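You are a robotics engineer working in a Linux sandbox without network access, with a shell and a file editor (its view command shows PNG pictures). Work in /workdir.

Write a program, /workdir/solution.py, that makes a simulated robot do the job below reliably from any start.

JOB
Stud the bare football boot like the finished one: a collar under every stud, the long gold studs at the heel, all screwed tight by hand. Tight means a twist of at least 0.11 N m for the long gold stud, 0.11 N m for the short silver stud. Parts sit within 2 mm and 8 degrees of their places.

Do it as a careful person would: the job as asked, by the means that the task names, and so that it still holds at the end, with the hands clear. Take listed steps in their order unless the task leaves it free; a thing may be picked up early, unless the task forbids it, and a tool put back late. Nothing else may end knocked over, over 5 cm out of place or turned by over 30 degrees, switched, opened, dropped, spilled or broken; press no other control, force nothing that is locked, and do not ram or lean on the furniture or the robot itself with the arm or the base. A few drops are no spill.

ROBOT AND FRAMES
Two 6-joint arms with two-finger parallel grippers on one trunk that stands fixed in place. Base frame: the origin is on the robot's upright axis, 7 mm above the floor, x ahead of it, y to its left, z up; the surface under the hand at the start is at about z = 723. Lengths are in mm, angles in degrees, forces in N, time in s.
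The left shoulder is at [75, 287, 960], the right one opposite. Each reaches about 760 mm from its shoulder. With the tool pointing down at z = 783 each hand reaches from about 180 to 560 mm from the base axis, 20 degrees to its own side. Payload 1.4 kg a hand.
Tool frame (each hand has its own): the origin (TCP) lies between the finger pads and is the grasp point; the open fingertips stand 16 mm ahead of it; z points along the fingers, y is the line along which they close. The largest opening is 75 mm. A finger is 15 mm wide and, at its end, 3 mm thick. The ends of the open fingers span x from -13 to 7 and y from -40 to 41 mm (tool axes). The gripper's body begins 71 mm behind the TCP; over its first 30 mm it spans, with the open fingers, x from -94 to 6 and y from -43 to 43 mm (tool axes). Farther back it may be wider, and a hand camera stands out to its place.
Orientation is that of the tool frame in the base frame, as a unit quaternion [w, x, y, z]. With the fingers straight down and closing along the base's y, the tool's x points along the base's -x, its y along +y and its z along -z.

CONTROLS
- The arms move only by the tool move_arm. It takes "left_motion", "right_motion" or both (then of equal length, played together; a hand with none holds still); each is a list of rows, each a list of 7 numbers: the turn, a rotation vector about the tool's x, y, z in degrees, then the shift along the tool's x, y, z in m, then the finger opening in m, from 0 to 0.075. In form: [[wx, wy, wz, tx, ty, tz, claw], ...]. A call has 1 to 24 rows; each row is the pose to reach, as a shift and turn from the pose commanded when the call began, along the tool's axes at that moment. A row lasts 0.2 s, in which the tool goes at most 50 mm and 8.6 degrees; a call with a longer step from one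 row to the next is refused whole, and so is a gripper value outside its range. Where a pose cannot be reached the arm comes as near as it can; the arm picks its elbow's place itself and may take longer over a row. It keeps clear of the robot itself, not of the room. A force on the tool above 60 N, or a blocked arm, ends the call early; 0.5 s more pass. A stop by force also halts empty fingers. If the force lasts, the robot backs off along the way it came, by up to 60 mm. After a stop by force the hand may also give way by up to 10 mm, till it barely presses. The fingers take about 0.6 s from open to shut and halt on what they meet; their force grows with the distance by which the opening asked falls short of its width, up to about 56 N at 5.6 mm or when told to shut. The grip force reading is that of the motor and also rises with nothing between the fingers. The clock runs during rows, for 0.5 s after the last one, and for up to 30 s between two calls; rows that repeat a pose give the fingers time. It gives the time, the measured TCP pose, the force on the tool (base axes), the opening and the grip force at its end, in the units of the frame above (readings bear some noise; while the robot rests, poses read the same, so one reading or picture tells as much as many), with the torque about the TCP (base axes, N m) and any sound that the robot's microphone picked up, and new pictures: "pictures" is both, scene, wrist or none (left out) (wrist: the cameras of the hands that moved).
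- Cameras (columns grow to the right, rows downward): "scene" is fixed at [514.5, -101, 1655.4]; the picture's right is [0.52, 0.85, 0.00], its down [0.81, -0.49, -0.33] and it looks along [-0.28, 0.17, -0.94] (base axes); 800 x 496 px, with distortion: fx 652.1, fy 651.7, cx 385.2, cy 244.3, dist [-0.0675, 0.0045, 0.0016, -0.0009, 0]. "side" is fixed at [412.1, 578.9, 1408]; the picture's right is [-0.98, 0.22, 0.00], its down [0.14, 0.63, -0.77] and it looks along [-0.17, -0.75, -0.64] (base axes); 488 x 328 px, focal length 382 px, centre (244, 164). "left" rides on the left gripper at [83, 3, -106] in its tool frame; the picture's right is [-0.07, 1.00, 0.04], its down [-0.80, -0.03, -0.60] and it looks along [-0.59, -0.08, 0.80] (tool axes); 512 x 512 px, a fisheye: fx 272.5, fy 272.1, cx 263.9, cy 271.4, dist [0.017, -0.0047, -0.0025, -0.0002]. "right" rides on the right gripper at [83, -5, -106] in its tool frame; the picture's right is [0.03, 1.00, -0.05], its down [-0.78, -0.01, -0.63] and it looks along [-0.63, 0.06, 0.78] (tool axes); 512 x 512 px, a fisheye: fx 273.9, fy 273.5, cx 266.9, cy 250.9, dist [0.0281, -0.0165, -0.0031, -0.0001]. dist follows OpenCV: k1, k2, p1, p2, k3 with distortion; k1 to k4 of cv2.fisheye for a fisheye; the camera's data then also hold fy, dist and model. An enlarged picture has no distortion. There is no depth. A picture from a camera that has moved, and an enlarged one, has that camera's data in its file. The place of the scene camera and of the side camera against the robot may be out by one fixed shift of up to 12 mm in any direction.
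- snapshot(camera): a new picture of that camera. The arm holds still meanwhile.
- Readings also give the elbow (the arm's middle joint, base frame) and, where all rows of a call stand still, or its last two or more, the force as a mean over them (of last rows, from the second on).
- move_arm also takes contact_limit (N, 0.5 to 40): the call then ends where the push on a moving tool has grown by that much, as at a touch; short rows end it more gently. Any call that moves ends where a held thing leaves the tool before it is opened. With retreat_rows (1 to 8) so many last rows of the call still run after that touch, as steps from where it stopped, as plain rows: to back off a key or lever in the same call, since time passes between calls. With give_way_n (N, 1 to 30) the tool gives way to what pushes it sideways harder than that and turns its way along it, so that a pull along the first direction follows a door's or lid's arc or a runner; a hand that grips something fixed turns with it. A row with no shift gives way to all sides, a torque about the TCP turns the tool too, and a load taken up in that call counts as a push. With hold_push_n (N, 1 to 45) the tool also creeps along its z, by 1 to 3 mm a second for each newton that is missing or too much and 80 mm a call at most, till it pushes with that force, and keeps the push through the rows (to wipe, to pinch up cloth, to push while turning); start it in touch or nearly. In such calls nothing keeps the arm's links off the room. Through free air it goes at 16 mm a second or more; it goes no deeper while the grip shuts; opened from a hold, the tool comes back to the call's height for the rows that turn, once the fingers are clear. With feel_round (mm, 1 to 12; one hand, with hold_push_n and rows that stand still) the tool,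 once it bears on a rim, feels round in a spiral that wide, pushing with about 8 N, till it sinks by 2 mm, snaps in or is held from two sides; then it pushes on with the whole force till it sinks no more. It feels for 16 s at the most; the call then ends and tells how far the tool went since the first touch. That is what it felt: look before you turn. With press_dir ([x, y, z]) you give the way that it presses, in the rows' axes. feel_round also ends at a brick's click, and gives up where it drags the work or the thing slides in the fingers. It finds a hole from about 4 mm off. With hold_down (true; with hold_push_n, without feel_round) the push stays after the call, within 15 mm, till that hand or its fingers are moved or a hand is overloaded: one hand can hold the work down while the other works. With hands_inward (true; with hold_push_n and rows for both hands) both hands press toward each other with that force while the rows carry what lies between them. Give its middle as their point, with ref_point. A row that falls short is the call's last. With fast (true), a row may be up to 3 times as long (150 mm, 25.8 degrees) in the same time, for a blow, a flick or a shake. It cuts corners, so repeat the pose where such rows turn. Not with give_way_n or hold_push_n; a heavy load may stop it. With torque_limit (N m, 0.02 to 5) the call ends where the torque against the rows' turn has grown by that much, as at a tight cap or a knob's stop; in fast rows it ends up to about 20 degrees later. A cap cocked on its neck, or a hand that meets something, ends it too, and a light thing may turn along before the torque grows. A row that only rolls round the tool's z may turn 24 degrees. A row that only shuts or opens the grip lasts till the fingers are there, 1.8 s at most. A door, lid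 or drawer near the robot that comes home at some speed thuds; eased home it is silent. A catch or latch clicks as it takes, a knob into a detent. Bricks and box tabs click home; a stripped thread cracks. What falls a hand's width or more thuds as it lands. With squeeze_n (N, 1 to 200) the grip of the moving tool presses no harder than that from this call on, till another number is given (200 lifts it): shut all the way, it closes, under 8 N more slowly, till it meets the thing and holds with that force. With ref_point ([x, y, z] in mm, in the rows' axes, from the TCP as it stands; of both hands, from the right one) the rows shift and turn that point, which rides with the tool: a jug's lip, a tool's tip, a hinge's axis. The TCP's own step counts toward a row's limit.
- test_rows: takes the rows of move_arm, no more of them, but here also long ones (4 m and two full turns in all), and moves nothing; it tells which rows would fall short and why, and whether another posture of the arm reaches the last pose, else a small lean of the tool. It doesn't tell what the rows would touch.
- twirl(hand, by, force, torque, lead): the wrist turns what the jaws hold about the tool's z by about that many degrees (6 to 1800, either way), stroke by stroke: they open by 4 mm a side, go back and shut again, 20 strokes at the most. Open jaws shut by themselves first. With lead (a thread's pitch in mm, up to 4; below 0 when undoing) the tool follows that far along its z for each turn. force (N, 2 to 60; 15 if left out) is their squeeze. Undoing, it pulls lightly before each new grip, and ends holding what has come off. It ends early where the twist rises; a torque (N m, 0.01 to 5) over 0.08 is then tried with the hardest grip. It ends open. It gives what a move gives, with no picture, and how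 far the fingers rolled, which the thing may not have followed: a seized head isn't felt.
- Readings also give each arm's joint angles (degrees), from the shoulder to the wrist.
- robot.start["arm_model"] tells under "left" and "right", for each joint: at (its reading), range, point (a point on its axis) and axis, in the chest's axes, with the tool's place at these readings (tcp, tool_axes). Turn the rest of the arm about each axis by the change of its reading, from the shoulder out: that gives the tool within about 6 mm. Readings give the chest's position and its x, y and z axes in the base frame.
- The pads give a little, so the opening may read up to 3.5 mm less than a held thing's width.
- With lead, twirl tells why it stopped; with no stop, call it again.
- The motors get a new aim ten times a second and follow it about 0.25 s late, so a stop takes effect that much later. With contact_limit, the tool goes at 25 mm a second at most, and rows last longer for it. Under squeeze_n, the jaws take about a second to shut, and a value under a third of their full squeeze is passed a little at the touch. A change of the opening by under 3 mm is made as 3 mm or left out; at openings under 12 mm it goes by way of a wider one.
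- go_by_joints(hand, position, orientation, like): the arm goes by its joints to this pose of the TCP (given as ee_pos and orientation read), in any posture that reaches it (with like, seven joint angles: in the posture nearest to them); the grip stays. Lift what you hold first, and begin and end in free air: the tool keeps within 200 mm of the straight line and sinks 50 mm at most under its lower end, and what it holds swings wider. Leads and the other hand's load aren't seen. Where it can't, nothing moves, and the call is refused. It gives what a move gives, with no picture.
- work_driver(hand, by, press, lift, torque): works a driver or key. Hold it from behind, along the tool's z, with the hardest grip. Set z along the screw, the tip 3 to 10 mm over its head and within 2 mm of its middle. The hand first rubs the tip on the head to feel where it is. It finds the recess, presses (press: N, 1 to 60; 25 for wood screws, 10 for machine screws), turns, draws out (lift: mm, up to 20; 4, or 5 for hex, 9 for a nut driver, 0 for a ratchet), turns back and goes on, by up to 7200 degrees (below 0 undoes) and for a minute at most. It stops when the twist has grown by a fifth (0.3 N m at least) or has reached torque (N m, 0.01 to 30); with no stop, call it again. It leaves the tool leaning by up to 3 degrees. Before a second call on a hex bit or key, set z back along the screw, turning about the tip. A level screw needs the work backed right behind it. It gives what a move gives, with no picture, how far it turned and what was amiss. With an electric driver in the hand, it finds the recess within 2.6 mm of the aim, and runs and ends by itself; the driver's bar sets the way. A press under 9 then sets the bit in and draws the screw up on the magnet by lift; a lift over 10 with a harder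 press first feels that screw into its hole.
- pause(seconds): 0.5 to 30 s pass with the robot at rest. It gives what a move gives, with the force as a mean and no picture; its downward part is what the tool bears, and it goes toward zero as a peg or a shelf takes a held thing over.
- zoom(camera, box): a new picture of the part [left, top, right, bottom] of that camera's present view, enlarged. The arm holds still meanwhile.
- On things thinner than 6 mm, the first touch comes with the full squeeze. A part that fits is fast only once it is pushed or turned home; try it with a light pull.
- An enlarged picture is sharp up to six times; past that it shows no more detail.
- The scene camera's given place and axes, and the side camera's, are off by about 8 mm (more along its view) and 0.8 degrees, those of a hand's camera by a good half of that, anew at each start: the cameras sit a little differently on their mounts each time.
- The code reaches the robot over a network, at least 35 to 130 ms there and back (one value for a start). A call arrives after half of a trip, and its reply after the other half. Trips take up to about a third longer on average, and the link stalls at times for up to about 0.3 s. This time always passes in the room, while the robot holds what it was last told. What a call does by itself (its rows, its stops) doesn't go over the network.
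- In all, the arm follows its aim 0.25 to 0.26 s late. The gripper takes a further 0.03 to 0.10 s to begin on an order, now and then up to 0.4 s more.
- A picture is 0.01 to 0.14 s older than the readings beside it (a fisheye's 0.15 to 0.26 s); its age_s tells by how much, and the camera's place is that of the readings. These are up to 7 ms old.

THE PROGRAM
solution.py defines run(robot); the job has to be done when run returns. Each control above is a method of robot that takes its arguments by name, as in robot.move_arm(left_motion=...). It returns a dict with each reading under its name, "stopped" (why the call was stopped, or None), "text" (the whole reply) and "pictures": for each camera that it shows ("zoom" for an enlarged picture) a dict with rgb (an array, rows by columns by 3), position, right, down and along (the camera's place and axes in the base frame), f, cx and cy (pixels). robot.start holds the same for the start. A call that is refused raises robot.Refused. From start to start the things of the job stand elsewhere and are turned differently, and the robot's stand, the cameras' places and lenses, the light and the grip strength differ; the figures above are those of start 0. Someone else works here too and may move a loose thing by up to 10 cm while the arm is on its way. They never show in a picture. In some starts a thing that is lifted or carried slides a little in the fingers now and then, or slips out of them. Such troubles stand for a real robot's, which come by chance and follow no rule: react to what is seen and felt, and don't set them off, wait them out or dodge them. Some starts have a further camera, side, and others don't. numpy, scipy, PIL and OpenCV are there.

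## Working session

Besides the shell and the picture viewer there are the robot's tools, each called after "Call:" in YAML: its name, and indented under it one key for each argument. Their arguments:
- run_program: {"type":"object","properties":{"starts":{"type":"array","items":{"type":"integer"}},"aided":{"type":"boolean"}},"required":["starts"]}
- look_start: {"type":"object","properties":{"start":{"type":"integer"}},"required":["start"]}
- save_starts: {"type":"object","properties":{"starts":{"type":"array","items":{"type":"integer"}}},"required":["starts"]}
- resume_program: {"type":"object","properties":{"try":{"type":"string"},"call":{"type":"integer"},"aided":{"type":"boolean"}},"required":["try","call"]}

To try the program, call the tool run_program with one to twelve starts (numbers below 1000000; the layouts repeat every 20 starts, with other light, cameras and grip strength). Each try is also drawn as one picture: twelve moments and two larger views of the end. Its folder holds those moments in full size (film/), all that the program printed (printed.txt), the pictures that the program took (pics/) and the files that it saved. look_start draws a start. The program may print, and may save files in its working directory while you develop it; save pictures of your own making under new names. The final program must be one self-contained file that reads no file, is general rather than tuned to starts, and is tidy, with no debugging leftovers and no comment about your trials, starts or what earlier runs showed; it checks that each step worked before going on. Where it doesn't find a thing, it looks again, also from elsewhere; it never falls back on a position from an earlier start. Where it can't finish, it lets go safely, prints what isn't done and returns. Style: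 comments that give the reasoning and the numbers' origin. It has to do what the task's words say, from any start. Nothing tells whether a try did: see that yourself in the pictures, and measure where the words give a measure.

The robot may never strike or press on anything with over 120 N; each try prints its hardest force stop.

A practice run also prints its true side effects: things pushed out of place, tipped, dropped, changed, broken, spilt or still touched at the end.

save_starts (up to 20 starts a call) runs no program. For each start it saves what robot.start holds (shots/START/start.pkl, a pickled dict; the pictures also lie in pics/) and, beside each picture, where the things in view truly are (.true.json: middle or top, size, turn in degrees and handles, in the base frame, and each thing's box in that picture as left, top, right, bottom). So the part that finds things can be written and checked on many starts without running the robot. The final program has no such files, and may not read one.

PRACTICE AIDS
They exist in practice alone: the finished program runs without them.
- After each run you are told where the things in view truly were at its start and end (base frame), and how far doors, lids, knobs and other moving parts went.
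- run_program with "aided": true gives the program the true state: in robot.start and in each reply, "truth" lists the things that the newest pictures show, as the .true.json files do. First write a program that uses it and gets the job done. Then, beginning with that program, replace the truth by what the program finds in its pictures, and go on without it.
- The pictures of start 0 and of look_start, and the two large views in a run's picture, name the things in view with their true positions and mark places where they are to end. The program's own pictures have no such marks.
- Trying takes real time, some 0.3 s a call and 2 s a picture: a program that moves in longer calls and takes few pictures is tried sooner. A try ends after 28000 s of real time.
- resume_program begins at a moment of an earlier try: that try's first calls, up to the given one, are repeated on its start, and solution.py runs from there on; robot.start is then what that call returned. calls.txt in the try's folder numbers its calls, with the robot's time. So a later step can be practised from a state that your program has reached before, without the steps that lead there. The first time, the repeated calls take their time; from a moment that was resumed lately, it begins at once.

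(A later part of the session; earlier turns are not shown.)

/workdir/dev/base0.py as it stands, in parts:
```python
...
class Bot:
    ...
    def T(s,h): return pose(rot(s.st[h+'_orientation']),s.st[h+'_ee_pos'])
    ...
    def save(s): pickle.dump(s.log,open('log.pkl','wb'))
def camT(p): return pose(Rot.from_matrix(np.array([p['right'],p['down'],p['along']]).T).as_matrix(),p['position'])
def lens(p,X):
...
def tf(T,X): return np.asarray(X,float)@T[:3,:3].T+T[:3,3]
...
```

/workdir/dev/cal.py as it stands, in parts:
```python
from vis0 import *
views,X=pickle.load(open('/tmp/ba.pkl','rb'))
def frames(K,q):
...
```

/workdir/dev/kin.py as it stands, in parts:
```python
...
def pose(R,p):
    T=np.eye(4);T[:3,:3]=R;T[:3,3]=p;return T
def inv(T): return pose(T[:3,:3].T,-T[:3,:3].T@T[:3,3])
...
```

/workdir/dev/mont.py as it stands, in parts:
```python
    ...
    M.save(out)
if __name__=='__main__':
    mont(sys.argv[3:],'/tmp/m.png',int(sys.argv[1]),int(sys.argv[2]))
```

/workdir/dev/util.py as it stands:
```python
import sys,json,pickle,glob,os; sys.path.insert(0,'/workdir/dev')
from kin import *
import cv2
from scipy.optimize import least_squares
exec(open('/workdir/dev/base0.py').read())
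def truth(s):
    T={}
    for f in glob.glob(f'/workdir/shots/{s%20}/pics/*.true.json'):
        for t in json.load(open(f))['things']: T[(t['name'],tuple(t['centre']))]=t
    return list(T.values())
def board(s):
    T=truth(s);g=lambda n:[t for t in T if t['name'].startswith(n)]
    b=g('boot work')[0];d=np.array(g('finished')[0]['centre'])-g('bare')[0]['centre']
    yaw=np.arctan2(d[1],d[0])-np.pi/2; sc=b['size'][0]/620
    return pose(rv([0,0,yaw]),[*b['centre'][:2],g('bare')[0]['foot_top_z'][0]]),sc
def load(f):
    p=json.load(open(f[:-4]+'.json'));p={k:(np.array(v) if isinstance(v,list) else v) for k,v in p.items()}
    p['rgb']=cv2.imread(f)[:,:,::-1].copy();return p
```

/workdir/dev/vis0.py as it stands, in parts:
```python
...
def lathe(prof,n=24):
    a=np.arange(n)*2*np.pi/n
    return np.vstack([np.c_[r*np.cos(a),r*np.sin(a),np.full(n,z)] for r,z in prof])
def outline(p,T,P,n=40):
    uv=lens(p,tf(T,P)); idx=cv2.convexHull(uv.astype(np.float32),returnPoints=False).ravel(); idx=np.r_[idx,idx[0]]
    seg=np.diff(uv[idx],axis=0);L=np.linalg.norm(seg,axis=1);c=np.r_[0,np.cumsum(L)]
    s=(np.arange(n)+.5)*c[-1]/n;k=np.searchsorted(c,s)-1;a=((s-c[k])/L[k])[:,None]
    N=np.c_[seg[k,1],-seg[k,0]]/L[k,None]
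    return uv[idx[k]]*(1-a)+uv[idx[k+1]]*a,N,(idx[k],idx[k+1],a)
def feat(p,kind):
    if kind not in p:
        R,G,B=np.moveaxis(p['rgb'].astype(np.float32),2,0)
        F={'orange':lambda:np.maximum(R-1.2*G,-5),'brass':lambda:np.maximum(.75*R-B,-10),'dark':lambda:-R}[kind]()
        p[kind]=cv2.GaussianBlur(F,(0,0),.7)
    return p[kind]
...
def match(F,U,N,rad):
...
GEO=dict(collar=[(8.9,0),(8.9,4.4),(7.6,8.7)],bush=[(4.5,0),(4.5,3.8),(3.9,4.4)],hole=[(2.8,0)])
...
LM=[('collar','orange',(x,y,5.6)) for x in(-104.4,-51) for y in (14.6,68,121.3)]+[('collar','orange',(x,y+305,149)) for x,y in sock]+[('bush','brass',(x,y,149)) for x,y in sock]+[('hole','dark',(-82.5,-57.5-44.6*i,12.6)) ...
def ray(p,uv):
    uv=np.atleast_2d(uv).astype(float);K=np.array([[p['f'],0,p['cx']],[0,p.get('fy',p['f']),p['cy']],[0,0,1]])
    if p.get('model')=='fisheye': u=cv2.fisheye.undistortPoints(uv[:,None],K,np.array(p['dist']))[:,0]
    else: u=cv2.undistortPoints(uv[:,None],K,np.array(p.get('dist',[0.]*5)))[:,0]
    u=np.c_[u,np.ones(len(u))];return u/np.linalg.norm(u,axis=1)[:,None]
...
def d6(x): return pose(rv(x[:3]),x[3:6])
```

View /tmp/m2.png

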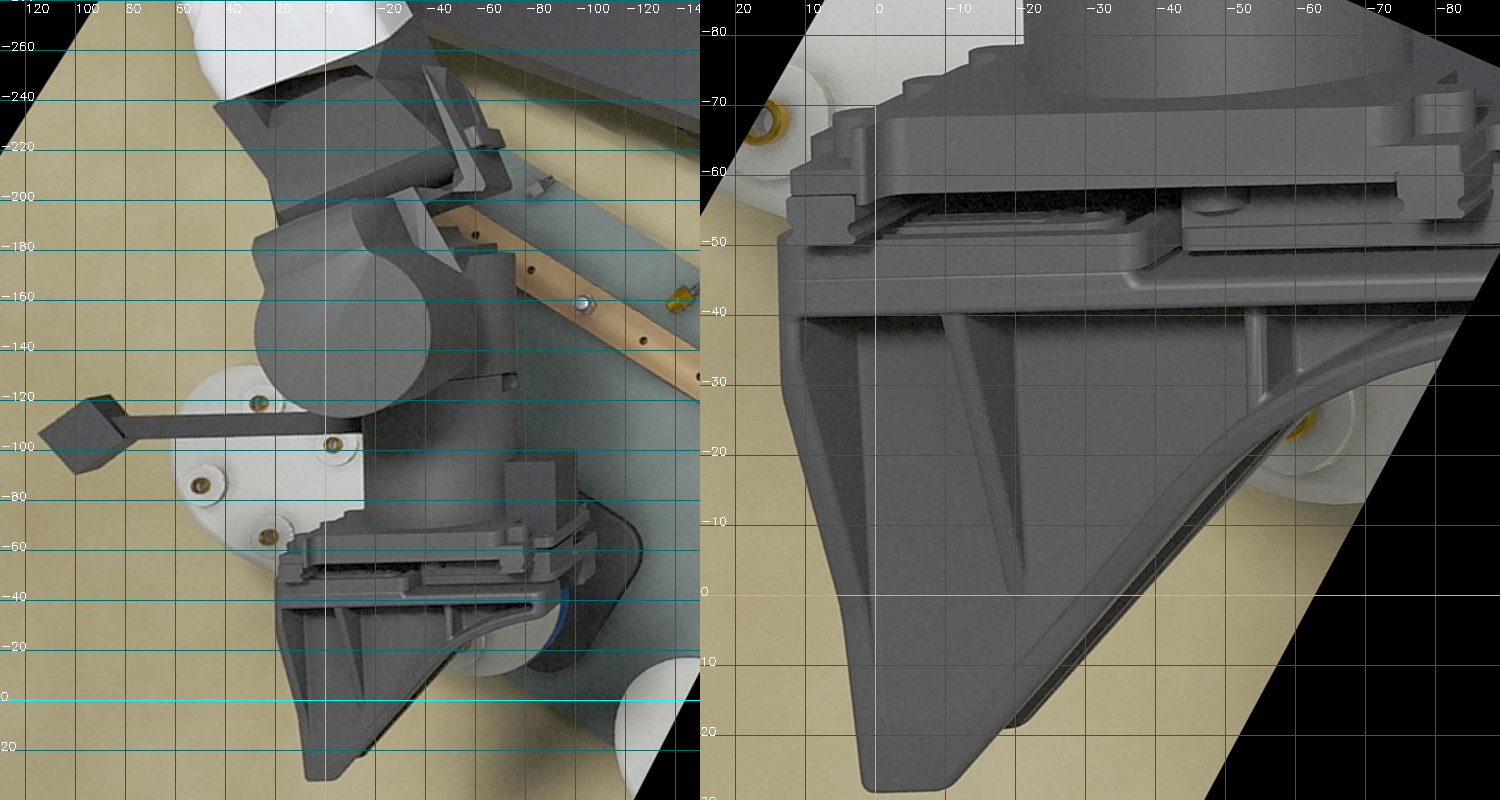

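View /tmp/m.png

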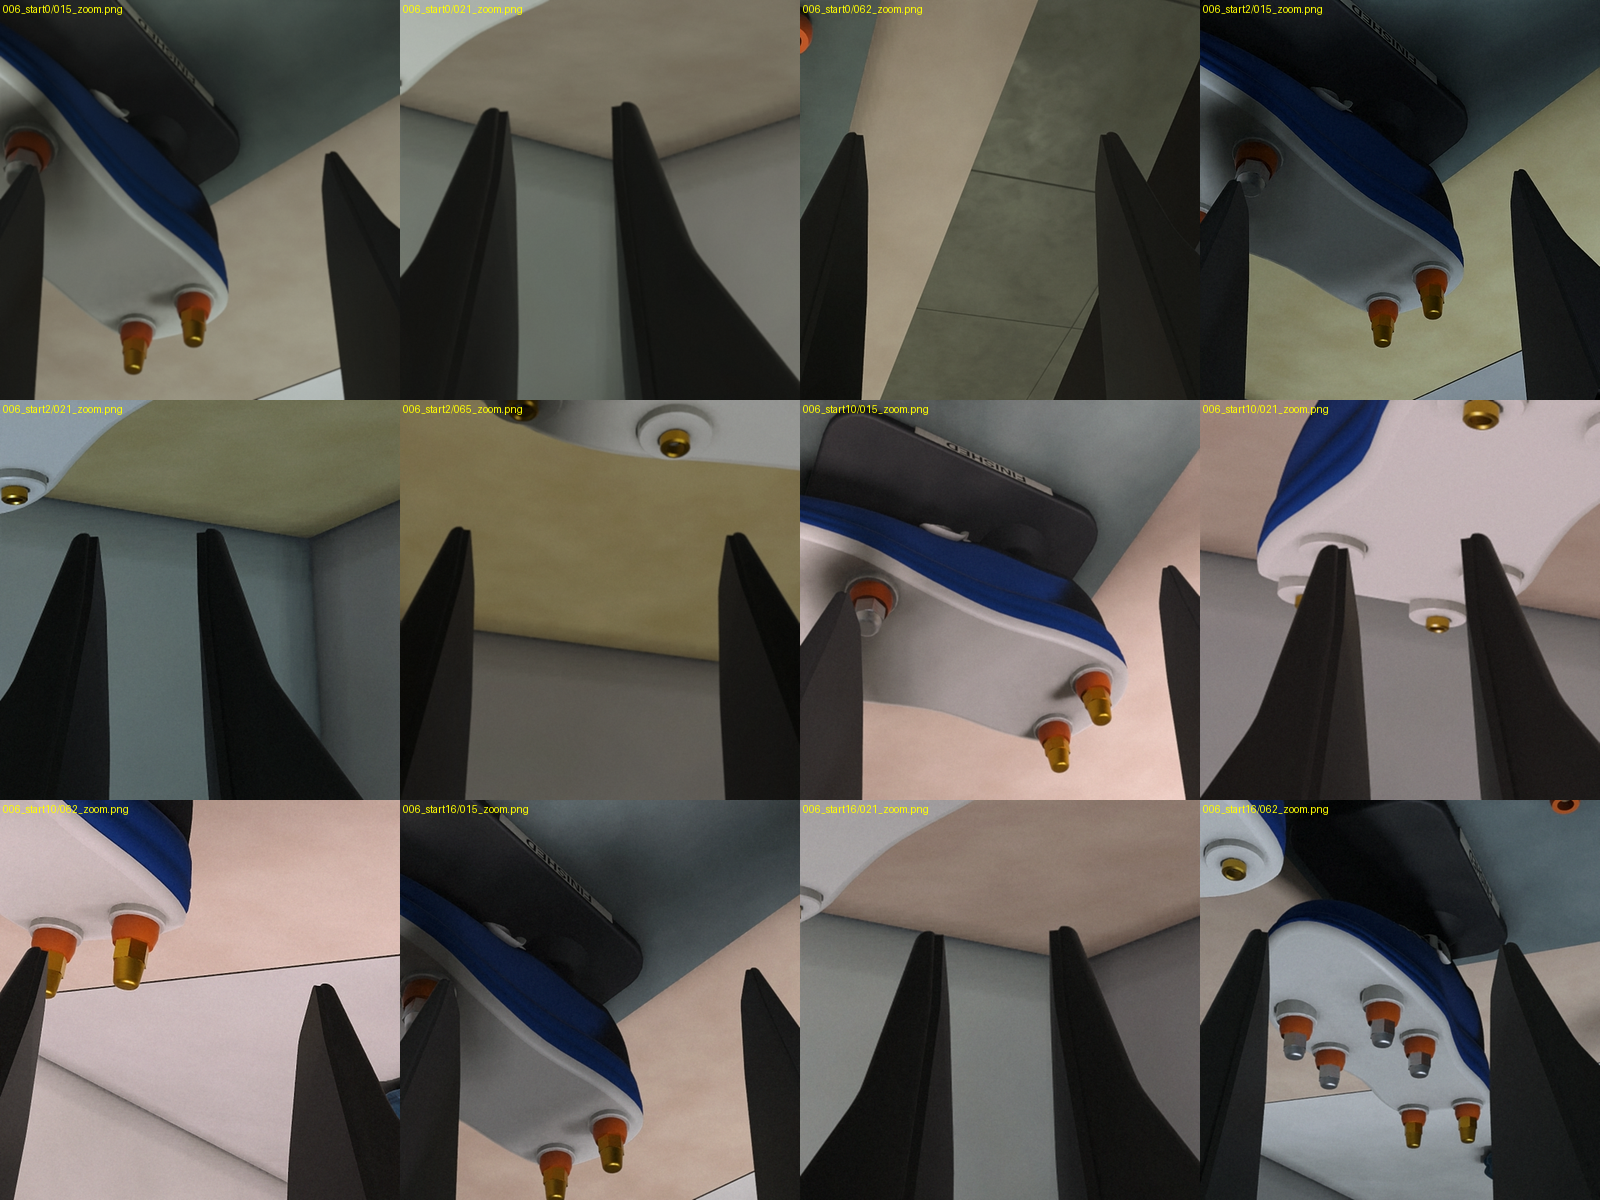

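```bash
cd /workdir; mkdir -p dev/src; cat > /tmp/g.py <<'E'
from vis0 import *
views,X=pickle.load(open('/tmp/ba.pkl','rb'))
def grid(p,T,name,k=22,W=520,H=760,z0=-5):
    U,V=np.meshgrid(np.arange(W),np.arange(H));P=np.c_[(U.ravel()-W/2)/k,np.zeros(U.size),z0+V.ravel()/k]
    uv=lens(p,tf(T,P)).astype(np.float32).reshape(H,W,2)
    im=cv2.remap(p['rgb'],uv[...,0],uv[...,1],cv2.INTER_CUBIC);im=(255*(im/255)**.7).astype(np.uint8)
    o=im.copy()
    for x in range(-12,13,2):
        cv2.line(o,(int(W/2+x*k),0),(int(W/2+x*k),H),(0,255,255));cv2.putText(im,str(x),(int(W/2+x*k),12),0,.4,(0,0,255))
    for z in range(-10,40,2):
        cv2.line(o,(0,int((z-z0)*k)),(W,int((z-z0)*k)),(0,255,255));cv2.putText(im,str(z),(0,int((z-z0)*k)),0,.4,(0,0,255))
    return cv2.addWeighted(im,.75,o,.25,0)
def pnp(p,T,rads=(14,5,2)):
    for rad in rads:
        O=[]
        for i,(g,kind,_) in enumerate(LM):
            c=X[i];P=lathe(GEO[g])+c
            if tf(T,c)[2]<30: continue
            U,N,ix=outline(p,T,P,24)
            if U.min()<5 or U.max()>507 or np.ptp(U,axis=0).min()<2.5: continue
            x,inl,E=match(feat(p,kind),U,N,rad)
            if inl.mean()>.66 and abs(x[2])<.25:
                X3=(P[ix[0]]*(1-ix[2])+P[ix[1]]*ix[2]).mean(0);O.append((X3,lens(p,tf(T,X3))[0]+x[:2]))
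        P3=np.array([o[0] for o in O]);uv=np.array([o[1] for o in O])
        rs=least_squares(lambda x:np.r_[(lens(p,tf(d6(x)@T,P3))-uv).ravel(),x/[1,1,1,200,200,200]],np.zeros(6),loss='cauchy',f_scale=rad/5);T=d6(rs.x)@T
    print(len(O),np.median(abs(rs.fun)));return T
def facing(T,c,axis):
    v=inv(T)[:3,3]-c;z=np.array(axis,float);x=np.cross(v,z);x/=np.linalg.norm(x);print('elev',np.degrees(np.arcsin(v@z/np.linalg.norm(v))),np.linalg.norm(v))
    return T@pose(np.c_[x,np.cross(z,x),z],c)
if __name__=='__main__':
  B,sc=board(0);out=[]
  for f,z,i in (('005_start0/pics/025_left','005_start0/pics/026_zoom',11),('005_start0/pics/027_left','005_start0/pics/029_zoom',9),('005_start0/pics/012_right','005_start0/pics/015_zoom',17)):
    p=load(f'runs/{f}.png');T=inv(camT(p))@B;T[:3,3]/=sc;T=pnp(p,T)
    out.append(grid(load(f'runs/{z}.png'),facing(T,X[i],[0,0,1]),''))
  cv2.imwrite('/tmp/m.png',np.hstack(out)[:,:,::-1])
  p=load('shots/7/pics/000_scene.png')
  for uv in ((552,17),(711,43),(493,495),(610,110),(655,322)):
    r=camT(p)[:3,:3]@ray(p,uv)[0];print(uv,p['position']+r*(895-p['position'][2])/r[2])
E
cp /tmp/g.py dev/g.py; dev/py /tmp/g.py
```

```text
Traceback (most recent call last):
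  File "/tmp/g.py", line 33, in <module>
    p=load(f'runs/{f}.png');T=inv(camT(p))@B;T[:3,3]/=sc;T=pnp(p,T)
                                                           ~~~^^^^^
  File "/tmp/g.py", line 25, in pnp
    rs=least_squares(lambda x:np.r_[(lens(p,tf(d6(x)@T,P3))-uv).ravel(),x/[1,1,1,200,200,200]],np.zeros(6),loss='cauchy',f_scale=rad/5);T=d6(rs.x)@T
  File "/tmp/g.py", line 25, in <lambda>
    rs=least_squares(lambda x:np.r_[(lens(p,tf(d6(x)@T,P3))-uv).ravel(),x/[1,1,1,200,200,200]],np.zeros(6),loss='cauchy',f_scale=rad/5);T=d6(rs.x)@T
                                            ~~^^^^^^^^^^^^
  File "<string>", line 43, in tf
ValueError: matmul: Input operand 1 has a mismatch in its core dimension 0, with gufunc signature (n?,k),(k,m?)->(n?,m?) (size 3 is different from 0)
```

View /tmp/m.png

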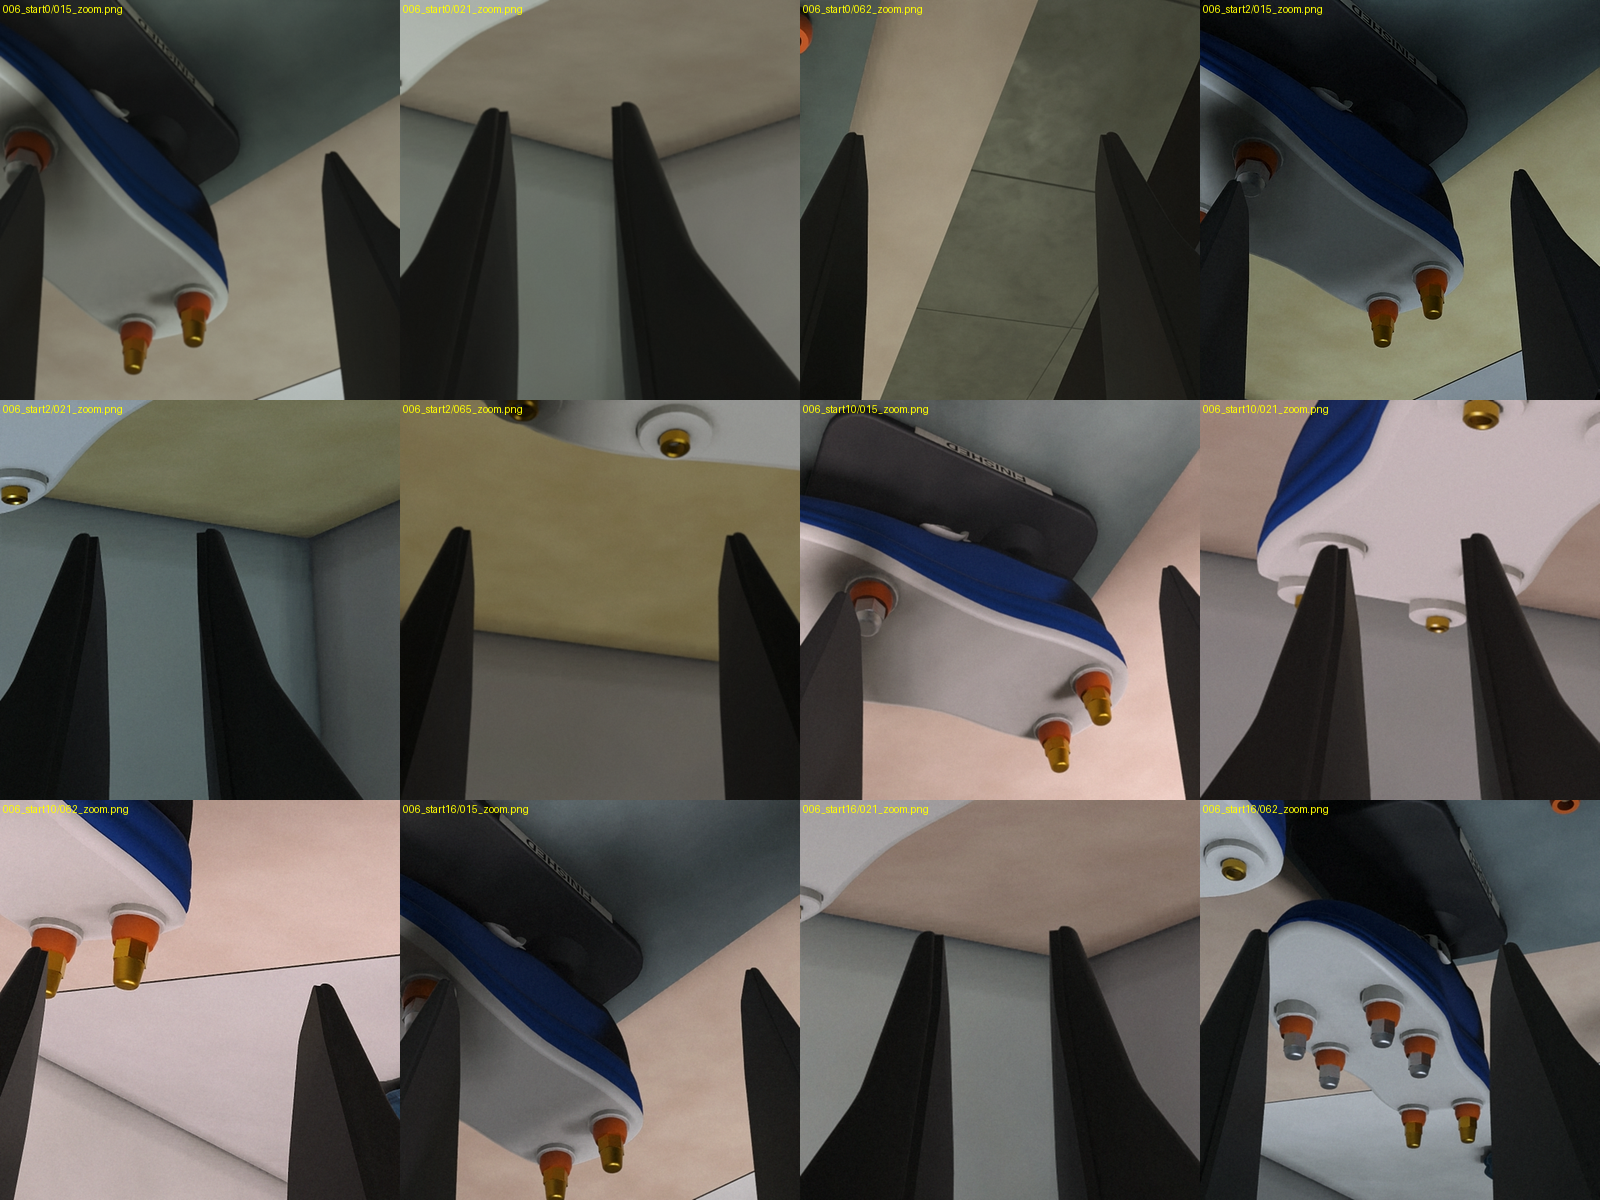

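```bash
cd /workdir; ls; ls dev dev/src runs; cat dev/kin.py dev/base0.py dev/util.py
```

```text
dev
pics
runs
shots
solution.py
start0
dev:
ba.py
base0.py
cal.py
e1.py
e2.py
e3.py
e4.py
g.py
kin.py
mont.py
py
src
util.py
vis0.py

dev/src:

runs:
002_start0
003_start0
004_start0
005_start0
006_start0
006_start10
006_start16
006_start2
import numpy as np
from scipy.spatial.transform import Rotation as Rot
def rot(q): return Rot.from_quat([q[1],q[2],q[3],q[0]]).as_matrix()
def rv(v):
    v=np.asarray(v,float); a=np.sqrt(v@v)
    if a<1e-12: return np.eye(3)
    x,y,z=v/a; K=np.array([[0,-z,y],[z,0,-x],[-y,x,0]])
    return np.eye(3)+np.sin(a)*K+(1-np.cos(a))*K@K
def logr(R): return Rot.from_matrix(R).as_rotvec()
def pose(R,p):
    T=np.eye(4);T[:3,:3]=R;T[:3,3]=p;return T
def inv(T): return pose(T[:3,:3].T,-T[:3,:3].T@T[:3,3])
DOWN=np.diag([-1.,1,-1])
def att(yaw,tilt): return rv([0,0,np.radians(yaw)])@rv([0,-np.radians(tilt),0])@DOWN
J6=[0,1,3,4,5,6]
class Kin:
    def __init__(s,m):
        s.at=np.array(m['at'])[J6]; s.rng=np.array(m['range'])[J6]
        s.pt=np.array(m['point'])[J6]+[0,0,960]; ax=np.array(m['axis'])[J6]; s.ax=ax/np.linalg.norm(ax,axis=1)[:,None]
        s.T0=pose(Rot.from_matrix(np.array(m['tool_axes']).T).as_matrix(),np.array(m['tcp'])+[0,0,960])
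    def fk(s,q,jac=False):
        T=np.eye(4);A=[];P=[]
        for i in range(6):
            A.append(T[:3,:3]@s.ax[i]);P.append(T[:3,:3]@s.pt[i]+T[:3,3])
            R=rv(s.ax[i]*np.radians(q[i]-s.at[i])); T=T@pose(R,s.pt[i]-R@s.pt[i])
        T=T@s.T0
        if not jac: return T
        A=np.array(A);P=np.array(P)
        return T,np.vstack([np.cross(A,T[:3,3]-P).T,A.T])*np.pi/180
    def ik(s,T,q,margin=2.):
        q=np.array(q,float);W=np.array([1,1,1,200,200,200.])
        for it in range(60):
            F,J=s.fk(q,True)
            e=np.r_[T[:3,3]-F[:3,3],logr(T[:3,:3]@F[:3,:3].T)]*W
            if np.abs(e).max()<0.003: break
            J=J*W[:,None]
            d=np.linalg.solve(J.T@J+1e-3*np.eye(6),J.T@e); d*=min(1,15/np.abs(d).max())
            q=np.clip(q+d,s.rng[:,0]+margin,s.rng[:,1]-margin)
        return q,np.linalg.norm(e)
import pickle
np.set_printoptions(precision=2,suppress=True,linewidth=170)
class Bot:
    def __init__(s,robot):
        s.r=robot; s.st=robot.start; s.K={h:Kin(s.st['arm_model'][h]) for h in ('left','right')}
        s.C={h:s.T(h) for h in s.K}; s.g={h:75. for h in s.K}; s.log=[]
    def T(s,h): return pose(rot(s.st[h+'_orientation']),s.st[h+'_ee_pos'])
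    def q(s,h): return np.array(s.st[h+'_joint angles'])[J6]
    def qc(s,h): return s.K[h].ik(s.C[h],s.q(h),-5)[0]
    def rows(s,h,Ts,**kw):
        for i in range(0,len(Ts),24):
            ch=Ts[i:i+24];rows=[]
            for T in ch:
                D=inv(s.C[h])@T; rows.append([*np.degrees(logr(D[:3,:3])),*(D[:3,3]/1000),s.g[h]/1000])
            s.st=s.r.move_arm(**{h+'_motion':[[float(x) for x in r] for r in rows]},**kw); s.C[h]=ch[-1]
            ex=[l for l in s.st['text'].split('\n') if not l.startswith(('time','left_','right_','chest','stops so')) and 'joints allow' not in l]
            if ex or s.st['stopped']: print('   !',s.st['stopped'],ex)
        s.log.append(dict(h=h,C=s.C[h],qc=s.qc(h),st={k:v for k,v in s.st.items() if k!='pictures'}))
    def goq(s,h,q,hold=1,nmin=1,**kw):
        q0=s.qc(h);K=s.K[h];n=nmin
        while True:
            Ts=[K.fk(q0+(q-q0)*k/n) for k in range(n+1)]
            if all(np.linalg.norm(a[:3,3]-b[:3,3])<35 and np.degrees(np.linalg.norm(logr(a[:3,:3].T@b[:3,:3])))<6 for a,b in zip(Ts,Ts[1:])): break
            n+=1
        s.rows(h,Ts[1:]+Ts[-1:]*hold,**kw)
    def go(s,h,T,hold=1,step=35,**kw):
        C=s.C[h];w=logr(C[:3,:3].T@T[:3,:3]);d=T[:3,3]-C[:3,3]
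        n=int(max(np.linalg.norm(d)/step,np.degrees(np.linalg.norm(w))/6))+1
        Ts=[pose(C[:3,:3]@rv(w*k/n),C[:3,3]+d*k/n) for k in range(1,n+1)]
        s.rows(h,Ts+Ts[-1:]*hold,**kw)
    def save(s): pickle.dump(s.log,open('log.pkl','wb'))
def camT(p): return pose(Rot.from_matrix(np.array([p['right'],p['down'],p['along']]).T).as_matrix(),p['position'])
def lens(p,X):
    X=np.atleast_2d(X);f=np.array([p['f'],p.get('fy',p['f'])]);c=np.array([p['cx'],p['cy']])
    if p.get('model')=='fisheye':
        r=np.hypot(X[:,0],X[:,1])+1e-9;t=np.arctan2(r,X[:,2]);k=p['dist']
        return X[:,:2]*(t*(1+k[0]*t**2+k[1]*t**4+k[2]*t**6+k[3]*t**8)/r)[:,None]*f+c
    u=X[:,:2]/X[:,2:]
    if p.get('model')=='radial':
        k=p['dist'];x,y=u.T;r2=x*x+y*y;s=1+k[0]*r2+k[1]*r2**2+k[4]*r2**3
        u=np.c_[x*s+2*k[2]*x*y+k[3]*(r2+2*x*x),y*s+k[2]*(r2+2*y*y)+2*k[3]*x*y]
    return u*f+c
def tf(T,X): return np.asarray(X,float)@T[:3,:3].T+T[:3,3]
def zoom_at(b,cam,X,half):
    p=b.r.start['pictures'][cam];T=camT(p)
    if cam in b.K:
        s=b.r.start;T=b.T(cam)@inv(pose(rot(s[cam+'_orientation']),s[cam+'_ee_pos']))@T
    u=lens(p,tf(inv(T),X))[0];H,W=p['rgb'].shape[:2];hy=half*H/W
    u=np.clip(u,[half,hy],[W-half,H-hy])
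    return b.r.zoom(camera=cam,box=[int(u[0]-half),int(u[1]-hy),int(u[0]+half),int(u[1]+hy)])
import sys,json,pickle,glob,os; sys.path.insert(0,'/workdir/dev')
from kin import *
import cv2
from scipy.optimize import least_squares
exec(open('/workdir/dev/base0.py').read())
def truth(s):
    T={}
    for f in glob.glob(f'/workdir/shots/{s%20}/pics/*.true.json'):
        for t in json.load(open(f))['things']: T[(t['name'],tuple(t['centre']))]=t
    return list(T.values())
def board(s):
    T=truth(s);g=lambda n:[t for t in T if t['name'].startswith(n)]
    b=g('boot work')[0];d=np.array(g('finished')[0]['centre'])-g('bare')[0]['centre']
    yaw=np.arctan2(d[1],d[0])-np.pi/2; sc=b['size'][0]/620
    return pose(rv([0,0,yaw]),[*b['centre'][:2],g('bare')[0]['foot_top_z'][0]]),sc
def load(f):
    p=json.load(open(f[:-4]+'.json'));p={k:(np.array(v) if isinstance(v,list) else v) for k,v in p.items()}
    p['rgb']=cv2.imread(f)[:,:,::-1].copy();return p
```

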